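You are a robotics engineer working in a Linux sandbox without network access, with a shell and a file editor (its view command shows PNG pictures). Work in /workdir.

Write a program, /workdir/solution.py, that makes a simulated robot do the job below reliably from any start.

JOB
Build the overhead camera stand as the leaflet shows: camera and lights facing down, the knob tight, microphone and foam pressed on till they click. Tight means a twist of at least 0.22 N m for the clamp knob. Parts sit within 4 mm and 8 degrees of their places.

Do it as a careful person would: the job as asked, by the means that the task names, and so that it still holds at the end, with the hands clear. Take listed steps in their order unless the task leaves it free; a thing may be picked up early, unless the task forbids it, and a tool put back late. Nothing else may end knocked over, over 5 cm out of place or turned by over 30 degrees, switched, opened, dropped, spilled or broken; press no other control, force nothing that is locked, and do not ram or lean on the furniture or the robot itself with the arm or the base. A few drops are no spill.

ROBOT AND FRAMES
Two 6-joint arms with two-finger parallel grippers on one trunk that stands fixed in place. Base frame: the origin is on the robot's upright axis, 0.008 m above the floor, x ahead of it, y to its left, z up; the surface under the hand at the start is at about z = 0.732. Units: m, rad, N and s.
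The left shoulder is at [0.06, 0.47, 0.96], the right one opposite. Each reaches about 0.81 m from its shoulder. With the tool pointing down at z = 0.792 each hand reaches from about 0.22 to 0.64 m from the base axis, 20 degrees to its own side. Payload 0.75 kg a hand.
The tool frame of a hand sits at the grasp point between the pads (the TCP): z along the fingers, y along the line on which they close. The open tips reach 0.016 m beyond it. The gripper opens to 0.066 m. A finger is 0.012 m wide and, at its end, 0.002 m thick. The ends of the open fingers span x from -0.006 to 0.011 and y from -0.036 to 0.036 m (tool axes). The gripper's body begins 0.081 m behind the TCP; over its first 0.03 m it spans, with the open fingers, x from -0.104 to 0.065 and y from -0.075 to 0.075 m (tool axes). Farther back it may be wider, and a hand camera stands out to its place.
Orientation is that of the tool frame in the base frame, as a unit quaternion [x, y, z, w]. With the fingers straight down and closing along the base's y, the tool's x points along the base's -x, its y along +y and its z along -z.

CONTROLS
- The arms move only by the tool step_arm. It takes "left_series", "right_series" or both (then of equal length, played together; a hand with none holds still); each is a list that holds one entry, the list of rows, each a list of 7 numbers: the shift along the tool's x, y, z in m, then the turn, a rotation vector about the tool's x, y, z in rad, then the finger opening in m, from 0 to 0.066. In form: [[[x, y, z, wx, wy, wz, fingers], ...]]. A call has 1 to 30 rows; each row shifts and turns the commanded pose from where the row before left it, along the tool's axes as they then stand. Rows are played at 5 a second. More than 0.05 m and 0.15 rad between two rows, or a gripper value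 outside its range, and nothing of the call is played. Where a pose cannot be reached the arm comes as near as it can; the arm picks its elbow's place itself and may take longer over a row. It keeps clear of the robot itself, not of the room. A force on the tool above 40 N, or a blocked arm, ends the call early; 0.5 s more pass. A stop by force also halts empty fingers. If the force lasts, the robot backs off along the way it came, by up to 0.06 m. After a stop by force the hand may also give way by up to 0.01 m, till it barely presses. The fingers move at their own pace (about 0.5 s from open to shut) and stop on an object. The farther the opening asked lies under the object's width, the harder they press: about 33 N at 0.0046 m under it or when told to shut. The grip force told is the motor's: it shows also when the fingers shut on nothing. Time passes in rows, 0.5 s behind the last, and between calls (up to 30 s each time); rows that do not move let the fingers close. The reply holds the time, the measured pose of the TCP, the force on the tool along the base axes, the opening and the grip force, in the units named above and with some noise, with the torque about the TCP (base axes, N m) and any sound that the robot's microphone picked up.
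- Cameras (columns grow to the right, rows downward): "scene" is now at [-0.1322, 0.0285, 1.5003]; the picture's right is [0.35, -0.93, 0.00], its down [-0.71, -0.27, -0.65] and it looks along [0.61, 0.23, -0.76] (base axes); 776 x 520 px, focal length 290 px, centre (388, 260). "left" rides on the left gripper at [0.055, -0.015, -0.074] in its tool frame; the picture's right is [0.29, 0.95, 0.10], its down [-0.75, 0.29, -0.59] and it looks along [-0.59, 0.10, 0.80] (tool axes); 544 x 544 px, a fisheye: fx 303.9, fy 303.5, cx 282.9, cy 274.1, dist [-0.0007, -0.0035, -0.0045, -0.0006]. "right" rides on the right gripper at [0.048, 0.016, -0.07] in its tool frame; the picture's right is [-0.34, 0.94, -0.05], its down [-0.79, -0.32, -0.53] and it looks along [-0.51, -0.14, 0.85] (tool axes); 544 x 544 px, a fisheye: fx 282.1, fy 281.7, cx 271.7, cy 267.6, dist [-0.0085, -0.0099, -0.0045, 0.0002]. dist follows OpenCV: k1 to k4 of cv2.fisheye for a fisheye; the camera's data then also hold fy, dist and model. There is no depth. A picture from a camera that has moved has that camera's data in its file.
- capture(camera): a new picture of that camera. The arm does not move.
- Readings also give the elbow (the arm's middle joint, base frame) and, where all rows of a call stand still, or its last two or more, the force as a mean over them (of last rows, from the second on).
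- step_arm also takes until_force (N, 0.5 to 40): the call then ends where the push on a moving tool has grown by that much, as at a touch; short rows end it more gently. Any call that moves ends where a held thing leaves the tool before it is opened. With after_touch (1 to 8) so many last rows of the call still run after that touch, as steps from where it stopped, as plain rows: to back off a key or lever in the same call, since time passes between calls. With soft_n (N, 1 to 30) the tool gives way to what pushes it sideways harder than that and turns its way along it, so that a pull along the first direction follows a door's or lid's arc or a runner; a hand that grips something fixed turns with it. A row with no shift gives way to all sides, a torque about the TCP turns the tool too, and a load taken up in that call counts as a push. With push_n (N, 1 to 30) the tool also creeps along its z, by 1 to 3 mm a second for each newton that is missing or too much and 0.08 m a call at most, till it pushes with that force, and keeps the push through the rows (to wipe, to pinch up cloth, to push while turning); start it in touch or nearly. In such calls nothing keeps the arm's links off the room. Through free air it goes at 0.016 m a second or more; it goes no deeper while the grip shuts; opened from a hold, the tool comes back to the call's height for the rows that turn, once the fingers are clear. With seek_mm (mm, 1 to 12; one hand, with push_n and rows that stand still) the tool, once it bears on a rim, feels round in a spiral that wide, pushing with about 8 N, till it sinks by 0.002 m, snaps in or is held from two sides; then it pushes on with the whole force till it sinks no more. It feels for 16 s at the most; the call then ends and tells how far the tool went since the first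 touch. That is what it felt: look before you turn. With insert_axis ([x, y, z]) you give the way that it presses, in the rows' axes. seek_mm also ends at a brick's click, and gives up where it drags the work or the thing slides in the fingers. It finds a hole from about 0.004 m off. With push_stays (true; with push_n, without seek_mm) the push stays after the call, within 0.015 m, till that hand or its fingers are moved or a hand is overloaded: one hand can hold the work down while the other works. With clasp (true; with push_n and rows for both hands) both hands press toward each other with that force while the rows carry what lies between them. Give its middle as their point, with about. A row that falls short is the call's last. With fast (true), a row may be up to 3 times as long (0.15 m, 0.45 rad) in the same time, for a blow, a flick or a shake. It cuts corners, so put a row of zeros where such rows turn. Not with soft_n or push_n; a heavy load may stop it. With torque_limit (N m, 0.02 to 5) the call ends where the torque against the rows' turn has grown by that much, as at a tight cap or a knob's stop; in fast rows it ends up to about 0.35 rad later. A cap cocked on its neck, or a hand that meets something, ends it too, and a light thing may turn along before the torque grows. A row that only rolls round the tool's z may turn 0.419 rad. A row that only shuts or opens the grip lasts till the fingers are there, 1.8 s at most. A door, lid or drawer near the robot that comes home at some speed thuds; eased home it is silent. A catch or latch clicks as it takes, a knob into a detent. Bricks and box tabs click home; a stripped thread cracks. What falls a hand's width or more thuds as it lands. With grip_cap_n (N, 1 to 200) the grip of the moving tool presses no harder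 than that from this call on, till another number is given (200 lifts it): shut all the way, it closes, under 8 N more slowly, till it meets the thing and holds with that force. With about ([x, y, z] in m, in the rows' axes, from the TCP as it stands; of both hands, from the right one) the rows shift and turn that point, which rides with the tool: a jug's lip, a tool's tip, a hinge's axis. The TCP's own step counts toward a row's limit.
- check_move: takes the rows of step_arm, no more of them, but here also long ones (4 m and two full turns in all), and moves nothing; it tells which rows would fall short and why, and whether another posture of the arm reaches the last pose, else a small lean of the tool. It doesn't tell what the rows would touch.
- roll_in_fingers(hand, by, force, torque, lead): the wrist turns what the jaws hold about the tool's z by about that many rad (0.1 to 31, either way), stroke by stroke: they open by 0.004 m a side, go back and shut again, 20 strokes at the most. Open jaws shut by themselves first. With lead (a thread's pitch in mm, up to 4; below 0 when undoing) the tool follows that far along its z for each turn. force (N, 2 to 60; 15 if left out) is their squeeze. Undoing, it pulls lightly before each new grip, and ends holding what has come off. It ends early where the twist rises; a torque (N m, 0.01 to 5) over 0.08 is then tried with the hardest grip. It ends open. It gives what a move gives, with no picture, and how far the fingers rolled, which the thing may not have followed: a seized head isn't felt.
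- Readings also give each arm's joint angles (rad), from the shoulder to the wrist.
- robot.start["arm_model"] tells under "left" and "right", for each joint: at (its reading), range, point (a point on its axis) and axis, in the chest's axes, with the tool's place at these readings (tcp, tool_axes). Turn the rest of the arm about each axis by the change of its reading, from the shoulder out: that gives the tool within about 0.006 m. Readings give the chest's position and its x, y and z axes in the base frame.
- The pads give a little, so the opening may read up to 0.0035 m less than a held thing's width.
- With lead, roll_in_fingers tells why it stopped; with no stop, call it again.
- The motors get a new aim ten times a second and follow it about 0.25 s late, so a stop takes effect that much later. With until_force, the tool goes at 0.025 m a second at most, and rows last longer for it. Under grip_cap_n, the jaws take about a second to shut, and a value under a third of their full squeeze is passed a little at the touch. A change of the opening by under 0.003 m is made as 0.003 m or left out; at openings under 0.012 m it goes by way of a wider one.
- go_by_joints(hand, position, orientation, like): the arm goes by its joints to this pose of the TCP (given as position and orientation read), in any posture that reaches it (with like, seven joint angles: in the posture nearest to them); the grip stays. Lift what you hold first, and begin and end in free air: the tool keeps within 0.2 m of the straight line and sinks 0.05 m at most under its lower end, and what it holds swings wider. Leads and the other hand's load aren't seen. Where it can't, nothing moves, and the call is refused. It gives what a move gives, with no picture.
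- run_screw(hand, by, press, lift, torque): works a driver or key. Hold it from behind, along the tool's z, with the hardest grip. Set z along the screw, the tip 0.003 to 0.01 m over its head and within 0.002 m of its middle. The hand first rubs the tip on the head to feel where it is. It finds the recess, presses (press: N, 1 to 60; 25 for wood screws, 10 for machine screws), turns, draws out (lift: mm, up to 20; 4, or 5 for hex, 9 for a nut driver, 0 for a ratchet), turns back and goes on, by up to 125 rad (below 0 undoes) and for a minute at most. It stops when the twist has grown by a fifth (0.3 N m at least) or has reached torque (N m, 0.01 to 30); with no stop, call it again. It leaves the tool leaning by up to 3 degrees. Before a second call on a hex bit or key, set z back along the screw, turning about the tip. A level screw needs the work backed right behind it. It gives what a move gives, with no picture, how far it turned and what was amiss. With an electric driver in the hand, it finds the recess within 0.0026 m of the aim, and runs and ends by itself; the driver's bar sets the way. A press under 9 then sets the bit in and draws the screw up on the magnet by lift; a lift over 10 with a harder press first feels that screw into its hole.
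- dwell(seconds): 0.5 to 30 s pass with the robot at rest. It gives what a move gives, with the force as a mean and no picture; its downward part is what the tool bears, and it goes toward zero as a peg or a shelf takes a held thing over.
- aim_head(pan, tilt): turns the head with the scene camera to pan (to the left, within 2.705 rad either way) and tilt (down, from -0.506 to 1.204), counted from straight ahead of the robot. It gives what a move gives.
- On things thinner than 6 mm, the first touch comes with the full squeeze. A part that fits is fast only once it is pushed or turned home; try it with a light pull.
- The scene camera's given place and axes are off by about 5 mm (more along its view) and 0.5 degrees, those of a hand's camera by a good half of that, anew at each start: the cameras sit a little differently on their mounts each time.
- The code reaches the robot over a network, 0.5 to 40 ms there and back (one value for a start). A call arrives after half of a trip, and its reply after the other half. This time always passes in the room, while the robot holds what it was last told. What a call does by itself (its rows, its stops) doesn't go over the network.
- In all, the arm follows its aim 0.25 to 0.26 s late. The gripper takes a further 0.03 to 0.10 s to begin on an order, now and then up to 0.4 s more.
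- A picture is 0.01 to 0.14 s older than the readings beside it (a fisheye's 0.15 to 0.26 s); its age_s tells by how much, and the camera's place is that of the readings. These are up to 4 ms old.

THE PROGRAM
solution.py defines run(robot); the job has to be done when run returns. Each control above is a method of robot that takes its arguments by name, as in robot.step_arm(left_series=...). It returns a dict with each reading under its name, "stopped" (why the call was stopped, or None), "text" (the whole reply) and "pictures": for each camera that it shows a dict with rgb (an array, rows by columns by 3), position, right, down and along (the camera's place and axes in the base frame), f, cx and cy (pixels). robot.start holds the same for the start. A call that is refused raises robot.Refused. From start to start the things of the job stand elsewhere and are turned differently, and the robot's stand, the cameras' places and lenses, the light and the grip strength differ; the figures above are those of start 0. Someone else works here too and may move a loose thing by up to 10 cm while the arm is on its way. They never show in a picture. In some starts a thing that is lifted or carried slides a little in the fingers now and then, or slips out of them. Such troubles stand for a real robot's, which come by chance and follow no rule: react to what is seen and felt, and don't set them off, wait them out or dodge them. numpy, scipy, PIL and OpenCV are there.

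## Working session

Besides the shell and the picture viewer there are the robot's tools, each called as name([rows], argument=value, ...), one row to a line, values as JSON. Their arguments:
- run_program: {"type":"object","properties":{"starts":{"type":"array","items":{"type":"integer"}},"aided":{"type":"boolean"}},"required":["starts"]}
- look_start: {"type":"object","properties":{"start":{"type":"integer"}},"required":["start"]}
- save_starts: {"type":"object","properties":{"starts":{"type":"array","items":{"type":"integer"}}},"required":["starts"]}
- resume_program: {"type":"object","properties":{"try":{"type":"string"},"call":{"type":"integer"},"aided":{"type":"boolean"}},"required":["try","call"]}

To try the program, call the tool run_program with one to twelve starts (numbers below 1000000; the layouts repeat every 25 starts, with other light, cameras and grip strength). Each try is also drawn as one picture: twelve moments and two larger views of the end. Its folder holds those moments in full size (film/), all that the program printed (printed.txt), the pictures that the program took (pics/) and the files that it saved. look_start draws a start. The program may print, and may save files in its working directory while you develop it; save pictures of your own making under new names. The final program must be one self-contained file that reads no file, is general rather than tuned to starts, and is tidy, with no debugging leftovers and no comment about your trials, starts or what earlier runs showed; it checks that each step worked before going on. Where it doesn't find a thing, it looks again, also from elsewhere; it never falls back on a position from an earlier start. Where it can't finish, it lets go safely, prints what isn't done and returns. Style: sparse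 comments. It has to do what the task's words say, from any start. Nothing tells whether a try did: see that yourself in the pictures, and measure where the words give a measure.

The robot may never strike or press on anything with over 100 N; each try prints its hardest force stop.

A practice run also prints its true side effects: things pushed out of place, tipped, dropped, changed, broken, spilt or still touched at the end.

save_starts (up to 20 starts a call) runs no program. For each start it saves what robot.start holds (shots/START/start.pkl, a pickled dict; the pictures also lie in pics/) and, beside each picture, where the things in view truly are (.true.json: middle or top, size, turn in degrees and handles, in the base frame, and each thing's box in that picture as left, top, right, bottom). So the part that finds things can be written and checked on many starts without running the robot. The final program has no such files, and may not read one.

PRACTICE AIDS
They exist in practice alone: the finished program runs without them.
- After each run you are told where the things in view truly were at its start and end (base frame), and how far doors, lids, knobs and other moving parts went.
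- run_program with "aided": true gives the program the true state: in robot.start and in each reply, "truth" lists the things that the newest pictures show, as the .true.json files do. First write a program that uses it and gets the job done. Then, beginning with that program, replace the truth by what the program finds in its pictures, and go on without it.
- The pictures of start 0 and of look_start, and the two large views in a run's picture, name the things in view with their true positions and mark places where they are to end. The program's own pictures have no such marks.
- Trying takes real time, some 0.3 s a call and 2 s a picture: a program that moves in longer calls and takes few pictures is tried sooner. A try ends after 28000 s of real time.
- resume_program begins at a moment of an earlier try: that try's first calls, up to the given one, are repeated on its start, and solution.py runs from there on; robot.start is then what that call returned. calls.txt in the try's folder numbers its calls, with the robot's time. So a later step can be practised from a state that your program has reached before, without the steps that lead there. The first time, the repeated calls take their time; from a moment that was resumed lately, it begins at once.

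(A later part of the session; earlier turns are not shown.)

View /workdir/tmp/a.png

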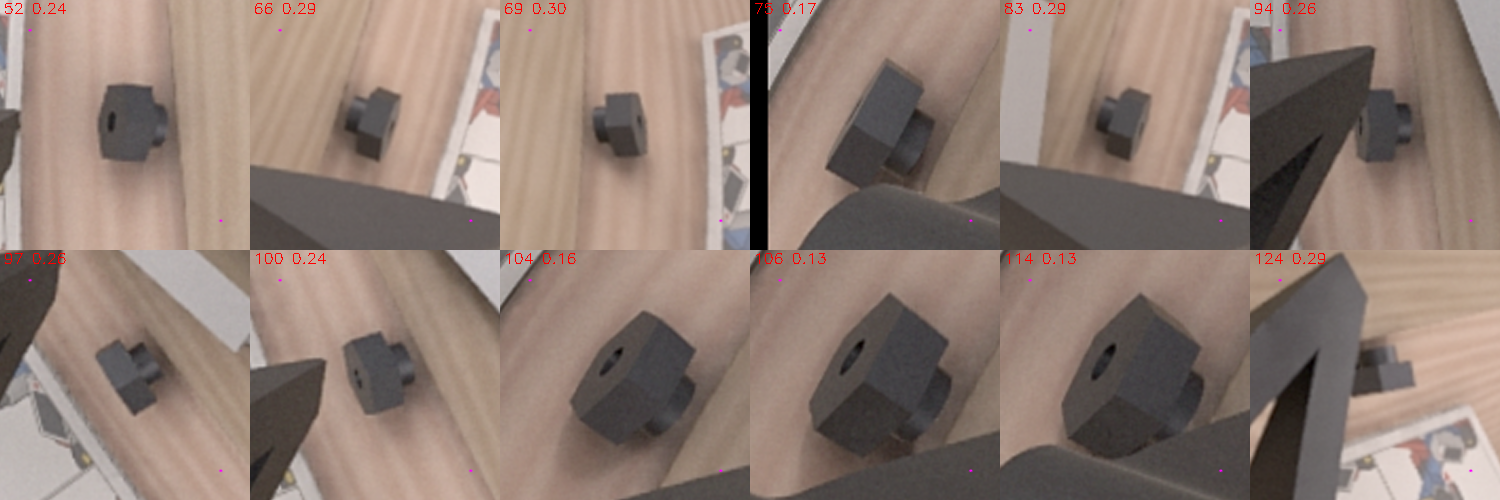

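```bash
cd /workdir && wc -l src/*.py && cat src/j_build.py
```

```text
   120 src/a_geom.py
   142 src/b_shape.py
   243 src/c_parts.py
   183 src/d_view.py
   221 src/e_arm.py
   236 src/f_world.py
   135 src/g_space.py
   146 src/h_plan.py
   290 src/i_find.py
   534 src/j_build.py
  2250 total


# ---------------------------------------------------------------- handling parts

class Handler(Scout):
    """Plans the grasps for a part, picks it up, keeps an eye on it and puts it down."""

    def carrier(self, thing):
        return self.things[thing.kind.seat[0]]

    def seat(self, thing):
        return self.carrier(thing).pose @ pose(p=np.array(thing.kind.seat[1:]) * self.world.scale * MM)

    def nearest_seat(self, thing):
        """The seated pose of a part that is turned the least against its present one."""
        seats = self.seat(thing) @ thing.twins
        return seats[(seats * thing.pose)[:, :3, :3].sum((1, 2)).argmax()]

    def misfit(self, thing):
        """How far a part is beside its seat, above it and turned against it."""
        seat, T = self.seat(thing), thing.pose
        D = inv(seat) @ T @ inv(self.nearest_seat(thing)) @ seat
        return norm(D[:2, 3]), D[2, 3], norm(rotvec(D[:3, :3])) if thing.kind.keyed else angle(D[:3, 2], Z)

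    def engaged(self, thing):
        """How far the part has to rise to be clear of its seat."""
        aside, above, _ = self.misfit(thing)
        return max(0, thing.kind.heights[0] * self.world.scale - above) if aside < 0.015 and above > -0.01 else 0

    def goals(self, thing):
        rise, _, drop = thing.kind.heights * self.world.scale
        return [Place(thing, self.seat(thing) @ S, rise, drop) for S in spins(24)[:4 if thing.kind.sides == 6 else 1]]

    def stops(self, thing, rests):
        """Free places on the base and the board where a part can be put down and gripped anew."""
        space, places = Space(self.world, self.arms[0], [thing], alone=True), []
        on_base = np.array([(x, y, 12) for x in (-60, 0, 60) for y in (-75, -120)]) * self.world.scale * MM
        on_board = [(x, y, 0) for x in np.arange(-0.3, 0.31, 0.02) for y in np.linspace(-0.115, 0.115, 11)]
        spots = np.vstack([apply(self.base.pose, on_base), apply(self.board.pose, on_board)])
        spots = spots[space.clearance(spots[:, None] + 0.025 * Z, 0) > 0.022]
        costs = (4 * norm(spots[:, :2] - [0.38, 0], axis=1) - 12 * space.clearance(spots[:, None] + 0.06 * Z, 0)
                 - 8 * space.clearance(spots[:, None] + 0.15 * Z, 0) + 1.5)
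        corners = load_balls(thing, np.eye(4))[:, :3]
        for R in rests:
            count = 1 if abs(R[2, 2]) > 0.99 and not thing.kind.sides else 9
            for T in thing.around(np.zeros(3), spins(count)[:, :3, :3] @ R):
                T = moved(T, spots - apply(T, thing.shape.points)[:, 2].min() * Z)
                outline = apply(T, corners[::1 + len(corners) // 60])
                outline[..., 2] = spots[:, 2:] + 0.012
                open_costs = np.where(space.clearance(outline, 0) > 0.0105, costs, np.inf)
                for _ in range(4 if count > 1 else 16):
                    i = open_costs.argmin()
                    if np.isfinite(open_costs[i]):
                        places.append(Place(thing, T[i], cost=costs[i]))
                    open_costs[norm(spots - spots[i], axis=1) < (0.12 if count > 1 else 0.055)] = np.inf
        return places

    def plan(self, thing):
        """The stances that bring a part from where it is to its seat, if there are any."""
        def uprightness(R):
            return (R @ thing.twins[:, :3, :3])[:, 2, 2].max()

        rests, stops = sorted(thing.rests, key=lambda R: -round(uprightness(R), 1)), []
        rests = rests[:1] + [R for R in rests[1:] if uprightness(R) > -0.5 and uprightness(thing.pose[:3, :3]) < 0.8]
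        for rough, enough in ((False, 14), (False, 30), (True, np.inf)):
            planner = Planner(self.world, thing, self.goals(thing), stops, self.engaged(thing), rough)
            if planner.solve() < enough:
                break
            stops = stops or self.stops(thing, rests)
        log("plan", thing.name, [(s.arm.name, s.T[:3, 3], "lean %.0f" % (angle((s.T @ s.grasp.T)[:3, 2], -Z) / DEG), "w %.0f" % (s.grasp.width / MM), round(float(s.cost), 1)) for s in planner.stances])
        return planner.stances

    def examine(self, thing):
        """Makes sure from close by how a loose part lies, and looks for it again if it is gone."""
        distance = 0.14 + 0.7 * thing.shape.radius
        for elevation, side in ((65, 0.7), (45, -0.7), (75, -0.7), (50, 0.7)):
            if not self.find([thing]):
                break
            view = self.look(thing.middle, distance, elevation=elevation * DEG)
            self.scan(view, thing)
            if self.recognise(view, thing, thing.middle, 0.025, [thing.pose]):
                bearing = heading(thing.middle - view.pose[:3, 3]) + side
                view = self.look(thing.middle, distance, elevation=(110 - elevation) * DEG, bearing=bearing)
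                self.scan(view, thing)
                if self.track(view, thing) is not False:
                    return True
            self.world.forget(thing)
            self.scan(view)
        return False

    def approach(self, stance, T):
        self.park(self.other(stance.arm))
        self.go(stance.arm, stance.arm.joints(T, stance.q), spread=False)

    def grip(self, thing, stance):
        world, arm, grasp = self.world, stance.arm, stance.grasp

        def aim(back):
            return thing.pose @ thing.twins[stance.twin] @ grasp.T @ pose(p=-back * Z)

        thing.tried.append(grasp.T)
        thing.clicked = False
        arm.set_fingers(stance.opening)
        self.approach(stance, aim(2.2 * stance.hover))
        seen = []
        for back in (stance.hover, 0):
            world.loosen(thing, doubt_of(1.5 * MM, 0.015))
            seen.append(self.track(world.capture(arm), thing))
            if seen[-1] is False and not any(seen):
                raise Trouble(f"the {thing.name} isn't where it was")
            arm.glide(aim(back))
        if arm.force[2] > 9:
            raise Trouble(f"the fingers met something at the {thing.name}")
        arm.settle(aim(0), PINCH, 0.7 * MM, MM, 0.015, 4)
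        log_arm(arm, "at part", arm.error(aim(0), PINCH) * 1000)
        arm.set_fingers(0)
        log_arm(arm, "closed", grasp.width * 1000)
        if not (0.3 if thing.name == "foam" or not grasp.firm else 0.78) * grasp.width < arm.width < grasp.width + 3 * MM:
            raise Trouble(f"the fingers didn't close well on the {thing.name}")
        thing.trail.append(np.r_[thing.middle[:2], world.table_height + 0.02])
        world.put(thing, thing.pose, doubt_of(1.5 * MM, 0.03), arm)
        arm.grasp = grasp

    def lift(self, thing, height):
        arm, engaged = thing.parent, self.engaged(thing)
        arm.glide(moved(arm.pose, (engaged + height) * (self.seat(thing)[:3, 2] if engaged else Z)), free=not engaged)
        self.check_hold(thing)

    def check_hold(self, thing):
        """Sights a part in the fingers, where it may have slid or turned, and returns the view."""
        world, arm = self.world, thing.parent
        if arm.width < 2 * MM:
            raise Trouble(f"the {thing.name} slipped out")
        view = world.capture(arm)
        world.loosen(thing, doubt_of(0.6 * MM, 0.015), apply(inv(thing.local), PINCH))
        swings = np.r_[0, np.linspace(-1.6, 1.6, 16)]
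        self.track(view, thing, [turned(thing.pose, rot(a * arm.pose[:3, 1]), arm.pinch) for a in swings])
        closing = thing.local[1, :3]
        square = unit(closing.round() if thing.kind.keyed else closing * [1, 1, 0])
        if arm.grasp.firm and angle(square, closing) < 0.2:
            information = np.pad(np.eye(3) - np.outer(closing, closing), (3, 0)) / 0.02 ** 2
            world.pin(thing, np.r_[0, 0, 0, np.cross(square, closing)], information)
        return view

    def lower(self, thing, aim, goal, stride, force=5):
        """Lowers a held part step by step to the goal, or till it bears on something, and returns its height."""
        arm, wanted = thing.parent, np.inf
        while (height := -arm.error(aim(0), thing.local[:3, 3])[2]) > goal and not thing.clicked:
            if height > wanted and (arm.force[2] > force or height - wanted > (1.5 + force) * MM):
                break
            wanted = wanted - 2.5 * MM if height > wanted + 3 * MM else min(wanted - 2 * MM, max(height - stride, goal - MM))
            arm.glide(aim(wanted), 0.03, free=False)
            log_arm(arm, "h %.1f" % (wanted / MM), arm.error(aim(wanted), thing.local[:3, 3]) * 1000)
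        return height

    def release(self, thing, stance, T, parent=None):
        arm = stance.arm
        arm.relax()
        self.world.put(thing, T, doubt_of(1.5 * MM, 0.025), parent)
        arm.set_fingers(stance.opening)
        arm.glide(arm.pose @ pose(p=-2.2 * stance.hover * Z))

    def set_down(self, thing, stance):
        def aim(height):
            return moved(stance.T, height * Z) @ inv(thing.local)

        self.approach(stance, aim(stance.hover))
        self.scan(self.check_hold(thing))
        self.keep_to(stance, aim(stance.hover))
        self.lower(thing, aim, -1.5 * MM, 8 * MM, 3.5)
        self.release(thing, stance, thing.pose)

    def keep_to(self, stance, T):
        """Goes to an aim that was corrected by sight, unless it has changed too much for the plan to hold."""
        error = stance.arm.error(T, PINCH)
        if norm(error[:3]) > 0.03 or norm(error[3:]) > 0.15:
            raise Trouble(f"the {stance.arm.held.name} or its place has shifted")
        stance.arm.glide(T)

    def put_aside(self, thing):
        """Puts a held part down wherever it can be done."""
        thing.parent.grasp.firm = True
        for rests in (thing.rests, [(DOWN @ thing.local)[:3, :3]]):
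            planner = Planner(self.world, thing, self.stops(thing, rests))
            if planner.solve() < np.inf:
                return self.set_down(thing, planner.stances[0])
        raise Trouble(f"there is no room to put the {thing.name} down")

    def recover(self):
        """Brings the hands into free air after a mishap, and finds out what they still hold."""
        for arm in self.arms:
            thing, arm.intent = arm.held, []
            with contextlib.suppress(Trouble):
                arm.resync()
                if thing:
                    aside, above, _ = self.misfit(thing)
                    rise, mouth, _ = thing.kind.heights
                    if aside < 0.015 and -0.01 < above < (mouth - 4 * MM if arm.width > 2 * MM else rise + 0.02):
                        self.world.put(thing, thing.pose, doubt_of(2 * MM, 0.03), self.carrier(thing))
                    elif arm.width <= 2 * MM:
                        self.world.forget(thing)
                if not arm.held and not arm.opening:
                    arm.set_fingers(arm.width + 0.01)
                cramped = Space(self.world, arm).around_arm(arm.q) < 8 * MM
                if arm.held:
                    self.lift(thing, 0.012 * cramped)
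                elif cramped:
                    arm.glide(arm.pose @ pose(p=-0.025 * Z))


# ---------------------------------------------------------------- building

STEPS = [["post"], ["yoke"], ["spacer"], ["boom"], ["washer"], ["knob"],
         ["battery", "first light", "second light", "weight", "camera"], ["microphone"], ["foam"]]
PROBES = np.vstack([np.zeros((3, 3)), 0.7 * spins(6)[[0, 2, 4, 1, 3, 5], :3, 0], 1.4 * spins(12)[1::2, :3, 0]]) * MM
THREAD = 1.25 * MM / (2 * np.pi)
TIGHT = 0.4


class Insertion:
    """Sights a held part over its seat with both hands' cameras, feels it in, lets go and checks it."""

    def __init__(self, builder, thing, stance):
        self.builder, self.world, self.thing, self.stance, self.arm = builder, builder.world, thing, stance, stance.arm
        self.rise, self.mouth, self.drop = thing.kind.heights * self.world.scale
        self.spin, self.aside, self.cameras = inv(builder.seat(thing)) @ stance.place.T, np.zeros(3), [self.arm]
        self.world.put(thing, thing.pose @ inv(thing.twins[stance.twin]), doubt_of(MM, 0.02), self.arm)

    def aim(self, height):
        return self.builder.seat(self.thing) @ pose(p=self.aside + height * Z) @ self.spin @ inv(self.thing.local)

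    def lower(self, goal, stride, force):
        return self.builder.lower(self.thing, self.aim, goal, stride, force)

    def watch(self):
        """Brings the other hand's camera to see the seat from a new side."""
        arm, other, last = self.arm, self.builder.other(self.arm), self.cameras[-1]
        point = apply(self.builder.seat(self.thing), self.mouth * Z)
        arm.intent = [arm.joints(T, arm.q) for T in (self.aim(self.rise / 2), self.aim(0), self.aim(0) @ pose(p=-0.045 * Z))]
        with contextlib.suppress(Trouble):
            self.builder.position(other, point, 0.13, elevation=25 * DEG, across=unit(point - last.eye(last.q)[:3, 3]))
            self.cameras = [arm, other]
        arm.intent = []

    def sight(self, needed=True):
        builder, thing = self.builder, self.thing
        builder.unsettle()
        seen = builder.sight_stand(builder.check_hold(thing))
        for view in map(self.world.capture, self.cameras[1:]):
            seen += builder.sight_stand(view)
            builder.track(view, thing)
        if True not in seen and (needed or False in seen):
            builder.find_stand()
            raise Trouble("the stand isn't where it was")

    def sunk_below(self, height):
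        self.builder.sight_stand(self.builder.check_hold(self.thing))
        aside, above, askew = self.builder.misfit(self.thing)
        log("   entered %.1f %.1f %.1f" % (aside / MM, above / MM, askew / DEG))
        return above < height and aside < 3 * MM and askew < 5 * DEG

    def enter(self, level):
        """Probes round the aim till the part sinks past a level at which it may catch."""
        thing, arm, rim = self.thing, self.arm, level
        stiff = thing.kind.clicks or thing is self.builder.knob
        for count, self.aside in enumerate(PROBES):
            arm.glide(self.aim(rim + 4 * MM))
            if count % 3 == 2:
                self.watch()
            self.sight()
            self.builder.keep_to(self.stance, self.aim(rim + 2.5 * MM))
            arm.settle(self.aim(rim + 2 * MM), thing.local[:3, 3], (0.35 if level == self.mouth else 1) * MM, 1.5 * MM, 0.01)
            log_arm(arm, "over %.1f" % (rim / MM), self.aside * 1000, arm.error(self.aim(rim + 2 * MM), thing.local[:3, 3]) * 1000)
            height = self.lower(rim - 2.7 * MM, 4 * MM, 8 if stiff else 5)
            if thing.clicked or height < rim - 1.9 * MM and self.sunk_below(rim - 1.7 * MM):
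                if level > self.mouth:
                    return
                self.lower(self.drop + 2 * MM, 12 * MM, 7)
                self.lower(self.drop - 0.7 * MM, 3 * MM, 3.5)
                if stiff or self.sunk_below(max(self.drop + 1.8 * MM, level - 0.01)):
                    return
            rim = np.clip(height, rim, level + 1.5 * MM)
            arm.glide(moved(arm.pose, 6 * MM * Z), free=False)
        raise Trouble(f"the {thing.name} doesn't go in")

    def carry_out(self):
        builder, thing, stance = self.builder, self.thing, self.stance
        builder.approach(stance, self.aim(self.rise + stance.hover))
        self.sight(needed=False)
        builder.keep_to(stance, self.aim(self.rise + 8 * MM))
        self.watch()
        for level in sorted({self.rise, self.mouth}, reverse=True):
            self.enter(level)
        if thing.kind.clicks:
            builder.press(thing)
        rest = builder.misfit(thing)[1] if thing is builder.knob else 0
        builder.release(thing, stance, builder.seat(thing) @ self.spin @ pose(p=rest * Z), builder.carrier(thing))
        builder.inspect(thing, self.cameras)


class Builder(Handler):
    def __init__(self, robot):
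        super().__init__(robot)
        self.knob, self.done = self.things["knob"], []

    def stand(self):
        return [thing for thing in self.world.things if thing.known and thing.rides_on(self.base)]

    def unsettle(self):
        """Allows for what a touch may have done to the stand."""
        self.world.loosen(self.base, doubt_of([MM, MM, 0], [0, 0, 0.008]))
        for thing in self.stand()[1:]:
            self.world.loosen(thing, doubt_of(0.15 * MM, [0.003, 0.003, 0.012]), np.zeros(3))
            change = gap(thing.pose, self.nearest_seat(thing))
            if thing.name in self.done and norm(change[:3]) < 3 * MM:
                self.world.pin(thing, change, doubt_of(1 / (0.6 * MM), 0))

    def sight_stand(self, view, leave_out=None):
        return [self.track(view, thing) for thing in self.stand() if thing is not leave_out]

    def find_stand(self):
        for distance in (0.26, 0.36):
            view = self.look(self.base.middle, distance, elevation=45 * DEG)
            if self.recognise(view, self.base, self.base.middle, 0.11, [self.base.pose], 0.5):
                return

    def seated(self, thing):
        aside, above, askew = self.misfit(thing)
        log("  misfit", thing.name, "%.1f %.1f %.1f" % (aside / MM, above / MM, askew / DEG))
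        return aside < 3 * MM and -4 * MM < above < (11.5 if thing is self.knob else 2.4) * MM and askew < 6 * DEG

    def placed(self, thing):
        return thing in self.stand() and self.seated(thing)

    def inspect(self, thing, cameras=()):
        """Looks at a part from two sides, and tells whether it sits in its place."""
        def views():
            yield from map(self.world.capture, cameras)
            for arm, elevation in zip(self.arms * 2, (35, 35, 65, 65)):
                with contextlib.suppress(Trouble):
                    yield self.look(thing.middle, 0.14 + 0.5 * thing.shape.radius, [arm], elevation=elevation * DEG)

        heights, seen = np.arange(0, thing.kind.heights[0] + 0.01, 0.012), 0
        for view in views():
            self.unsettle()
            self.sight_stand(view, thing)
            seen += bool(self.track(view, thing, [thing.pose, *moved(self.seat(thing), heights[:, None] * Z)]))
            if seen > 1 and self.seated(thing):
                return True
        if not seen:
            self.world.forget(thing)
        return self.placed(thing)

    def locate(self, thing):
        """Looks for a part on the table, and then at its seat."""
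        if self.examine(thing):
            return
        self.world.put(thing, self.seat(thing), doubt_of(2 * MM, 0.03), self.carrier(thing))
        self.inspect(thing)

    def press(self, thing):
        """Presses a held part home, harder and harder till it clicks."""
        arm = thing.parent
        for force in range(6, 40, 4):
            if not thing.clicked and arm.force[2] < 31:
                arm.push(thing.middle, -force * self.seat(thing)[:3, 2])
                log_arm(arm, "press %d" % force, np.array(self.misfit(thing)) * 1000)

    def advance(self, thing):
        """Takes a part one move nearer to its seat."""
        if thing.parent not in self.arms:
            stances, unpressed = self.plan(thing), self.placed(thing)
            if not stances:
                raise Trouble("no grasp brings it to its place")
            self.grip(thing, stances[0])
            if unpressed:
                self.press(thing)
                self.release(thing, stances[0], thing.pose, self.carrier(thing))
                return self.inspect(thing)
            self.lift(thing, stances[0].hover)
            log("   in hand vs plan", gap(inv(thing.twins[stances[0].twin] @ stances[0].grasp.T), thing.local) * 1000)
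        stances = self.plan(thing)
        if not stances:
            self.put_aside(thing)
        elif len(stances) > 1:
            self.set_down(thing, stances[0])
        else:
            Insertion(self, thing, stances[0]).carry_out()

    def mount(self, thing):
        """Brings a part to its seat, and starts over from wherever a mishap leaves it."""
        reason, patience = "it didn't stay in its place", 14
        while not (self.placed(thing) and thing.clicked >= thing.kind.clicks):
            if patience <= 0:
                raise Trouble(f"the {thing.name} isn't mounted: {reason}")
            patience -= 1
            log_checkpoint(self, thing.name)
            try:
                if not (thing.known and thing.parent):
                    self.locate(thing)
                if thing.known:
                    self.advance(thing)
                else:
                    reason, patience = "it can't be found", patience - 6
            except Trouble as trouble:
                reason = str(trouble)
                log("TROUBLE", reason)
                thing.tried += 2 * thing.tried[-1:]
                self.recover()
                if thing in self.stand():
                    self.inspect(thing)

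    def plan_strokes(self):
        """The arm, grasp and headings with which the knob turns the farthest in one go."""
        best, centre = (0, None), pose(p=self.knob.pose[:3, 3])
        for arm, lean in itertools.product(self.arms, np.arange(-60, 61, 10) * DEG):
            grasp = pose(p=14 * MM * self.world.scale * Z) @ turn(1, lean) @ DOWN @ pose(p=-PINCH)
            yaws = np.arange(6.3, -6.3, -0.1)
            tools = centre @ turn(2, yaws) @ grasp
            q = arm.postures(moved(tools, 0.012 * Z))[:, 0]
            good = (strain(q) < 4) & (Space(self.world, arm, [self.knob], alone=True).around_hand(tools, WIDEST) > 3 * MM)
            good[1:] &= abs(np.diff(q, axis=0)).max(1) < 0.25
            for run in np.split(np.arange(len(yaws)), np.flatnonzero(~good)):
                if len(run) > 5 and (worth := len(run) / (1 + 0.4 * strain(q[run[1:]]).mean() + abs(lean))) > best[0]:
                    best = worth, (arm, grasp, yaws[run[1:]], q[run[1:]])
        if not best[0]:
            raise Trouble("no hand can turn the knob")
        log("strokes", best[1][0].name, angle(best[1][1][:3, 2], -Z) / DEG, len(best[1][2]))
        return best[1]

    def stroke(self, arm, grasp, yaws, twists):
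        """Grips the knob, turns it through the headings and tells whether it has come tight."""
        world, knob, post = self.world, self.knob, self.carrier(self.knob)

        def aim(yaw, height=0.0):
            return pose(swing(Z, post.pose[:3, 2]), knob.pose[:3, 3] + height * Z) @ turn(2, yaw) @ grasp

        view = world.capture(arm)
        self.unsettle()
        self.sight_stand(view, knob)
        if not self.track(view, knob, knob.pose @ spins(24)[:4]) or not self.seated(knob):
            raise Trouble("the knob isn't where it was")
        arm.glide(aim(yaws[0]))
        arm.settle(aim(yaws[0]), PINCH, 0.7 * MM, 1.5 * MM, 0.015, 3)
        arm.set_fingers(0)
        log_arm(arm, "knob", arm.error(aim(yaws[0]), PINCH) * 1000)
        if not 0.024 < arm.width < 0.037:
            raise Trouble("the fingers didn't close well on the knob")
        at, rises = 0, [0]
        while at < len(yaws) - 1 and not (tight := rises[-1] > TIGHT or min(rises[-5:]) > 0.7 * TIGHT):
            at = min(at + (1 if rises[-1] > 0.15 else 4), len(yaws) - 1)
            arm.glide(aim(yaws[at], (yaws[at] - yaws[0]) * THREAD - 2 * MM), 0.06, free=False)
            twists.append((arm.torque + np.cross(arm.pose[:3, 3] - knob.middle, arm.force))[2])
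            rises.append(twists[-1] - np.median(twists))
        log("   twists", np.median(twists), (np.array(rises) * 100).astype(int).tolist(), "F", arm.force * 1.0)
        arm.relax()
        arm.set_fingers(WIDEST)
        swept = yaws[at] - yaws[0]
        world.put(knob, knob.pose @ moved(turn(2, swept), swept * THREAD * Z), doubt_of(0.6 * MM, [0.01, 0.01, 0.1]), post)
        arm.glide(aim(yaws[at], 0.012))
        if not tight:
            arm.travel(arm.postures(aim(yaws[at::-1], 0.012))[::-1][::5][::-1, 0])
        return tight

    def tighten(self):
        reason, twists = "it keeps turning", [0.07] * 5
        for _ in range(4):
            log_checkpoint(self, "tighten")
            try:
                arm, grasp, yaws, q = self.plan_strokes()
                self.park(self.other(arm))
                arm.set_fingers(WIDEST)
                self.go(arm, q[0])
                for _ in range(int(62 / np.ptp(yaws)) + 1):
                    if self.stroke(arm, grasp, yaws, twists):
                        if self.inspect(self.knob, [arm]) and self.misfit(self.knob)[1] < 3 * MM:
                            return
                        raise Trouble("it sticks before it is down")
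            except Trouble as trouble:
                reason = str(trouble)
                log("TROUBLE", reason)
                self.recover()
                if not (self.knob.known and self.inspect(self.knob)):
                    self.mount(self.knob)
        raise Trouble(f"the knob isn't tight: {reason}")

    def review(self):
        """Looks over the parts that merely lie in their seats, and marks those as undone that have left them."""
        self.park(*self.arms)
        for arm in self.arms:
            with contextlib.suppress(Trouble):
                self.position(arm, self.things["yoke"].middle, 0.22, elevation=35 * DEG)
        for name in self.done[self.done.index("knob") + 1:]:
            if not (self.things[name].known and self.inspect(self.things[name], self.arms)):
                self.done.remove(name)

    def build(self):
        """Takes the leaflet's steps in their order."""
        sought = self.parts
        for steps in (STEPS[:-2], STEPS):
            for _ in range(3):
                pending = [self.things[name] for step in steps for name in step if name not in self.done]
                for thing in pending:
                    self.find(sought)
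                    sought = [part for part in sought if part.known]
                    self.mount(thing)
                    if thing is self.knob:
                        self.tighten()
                    self.done.append(thing.name)
                if pending:
                    self.review()
            if len(self.done) < sum(map(len, steps)):
                raise Trouble("parts keep leaving their seats")

    def withdraw(self):
        for arm in self.arms * 2:
            try:
                if arm.held:
                    self.put_aside(arm.held)
                self.park(arm)
            except Trouble:
                self.recover()


def run(robot):
    builder = Builder(robot)
    try:
        builder.prepare()
        builder.build()
    except Trouble as trouble:
        print(f"Stopped: {trouble}.")
    builder.withdraw()
    left = [name for step in STEPS for name in step if name not in builder.done]
    print("Not done: " + ", ".join(left) + "." if left else "The stand is built.")
```

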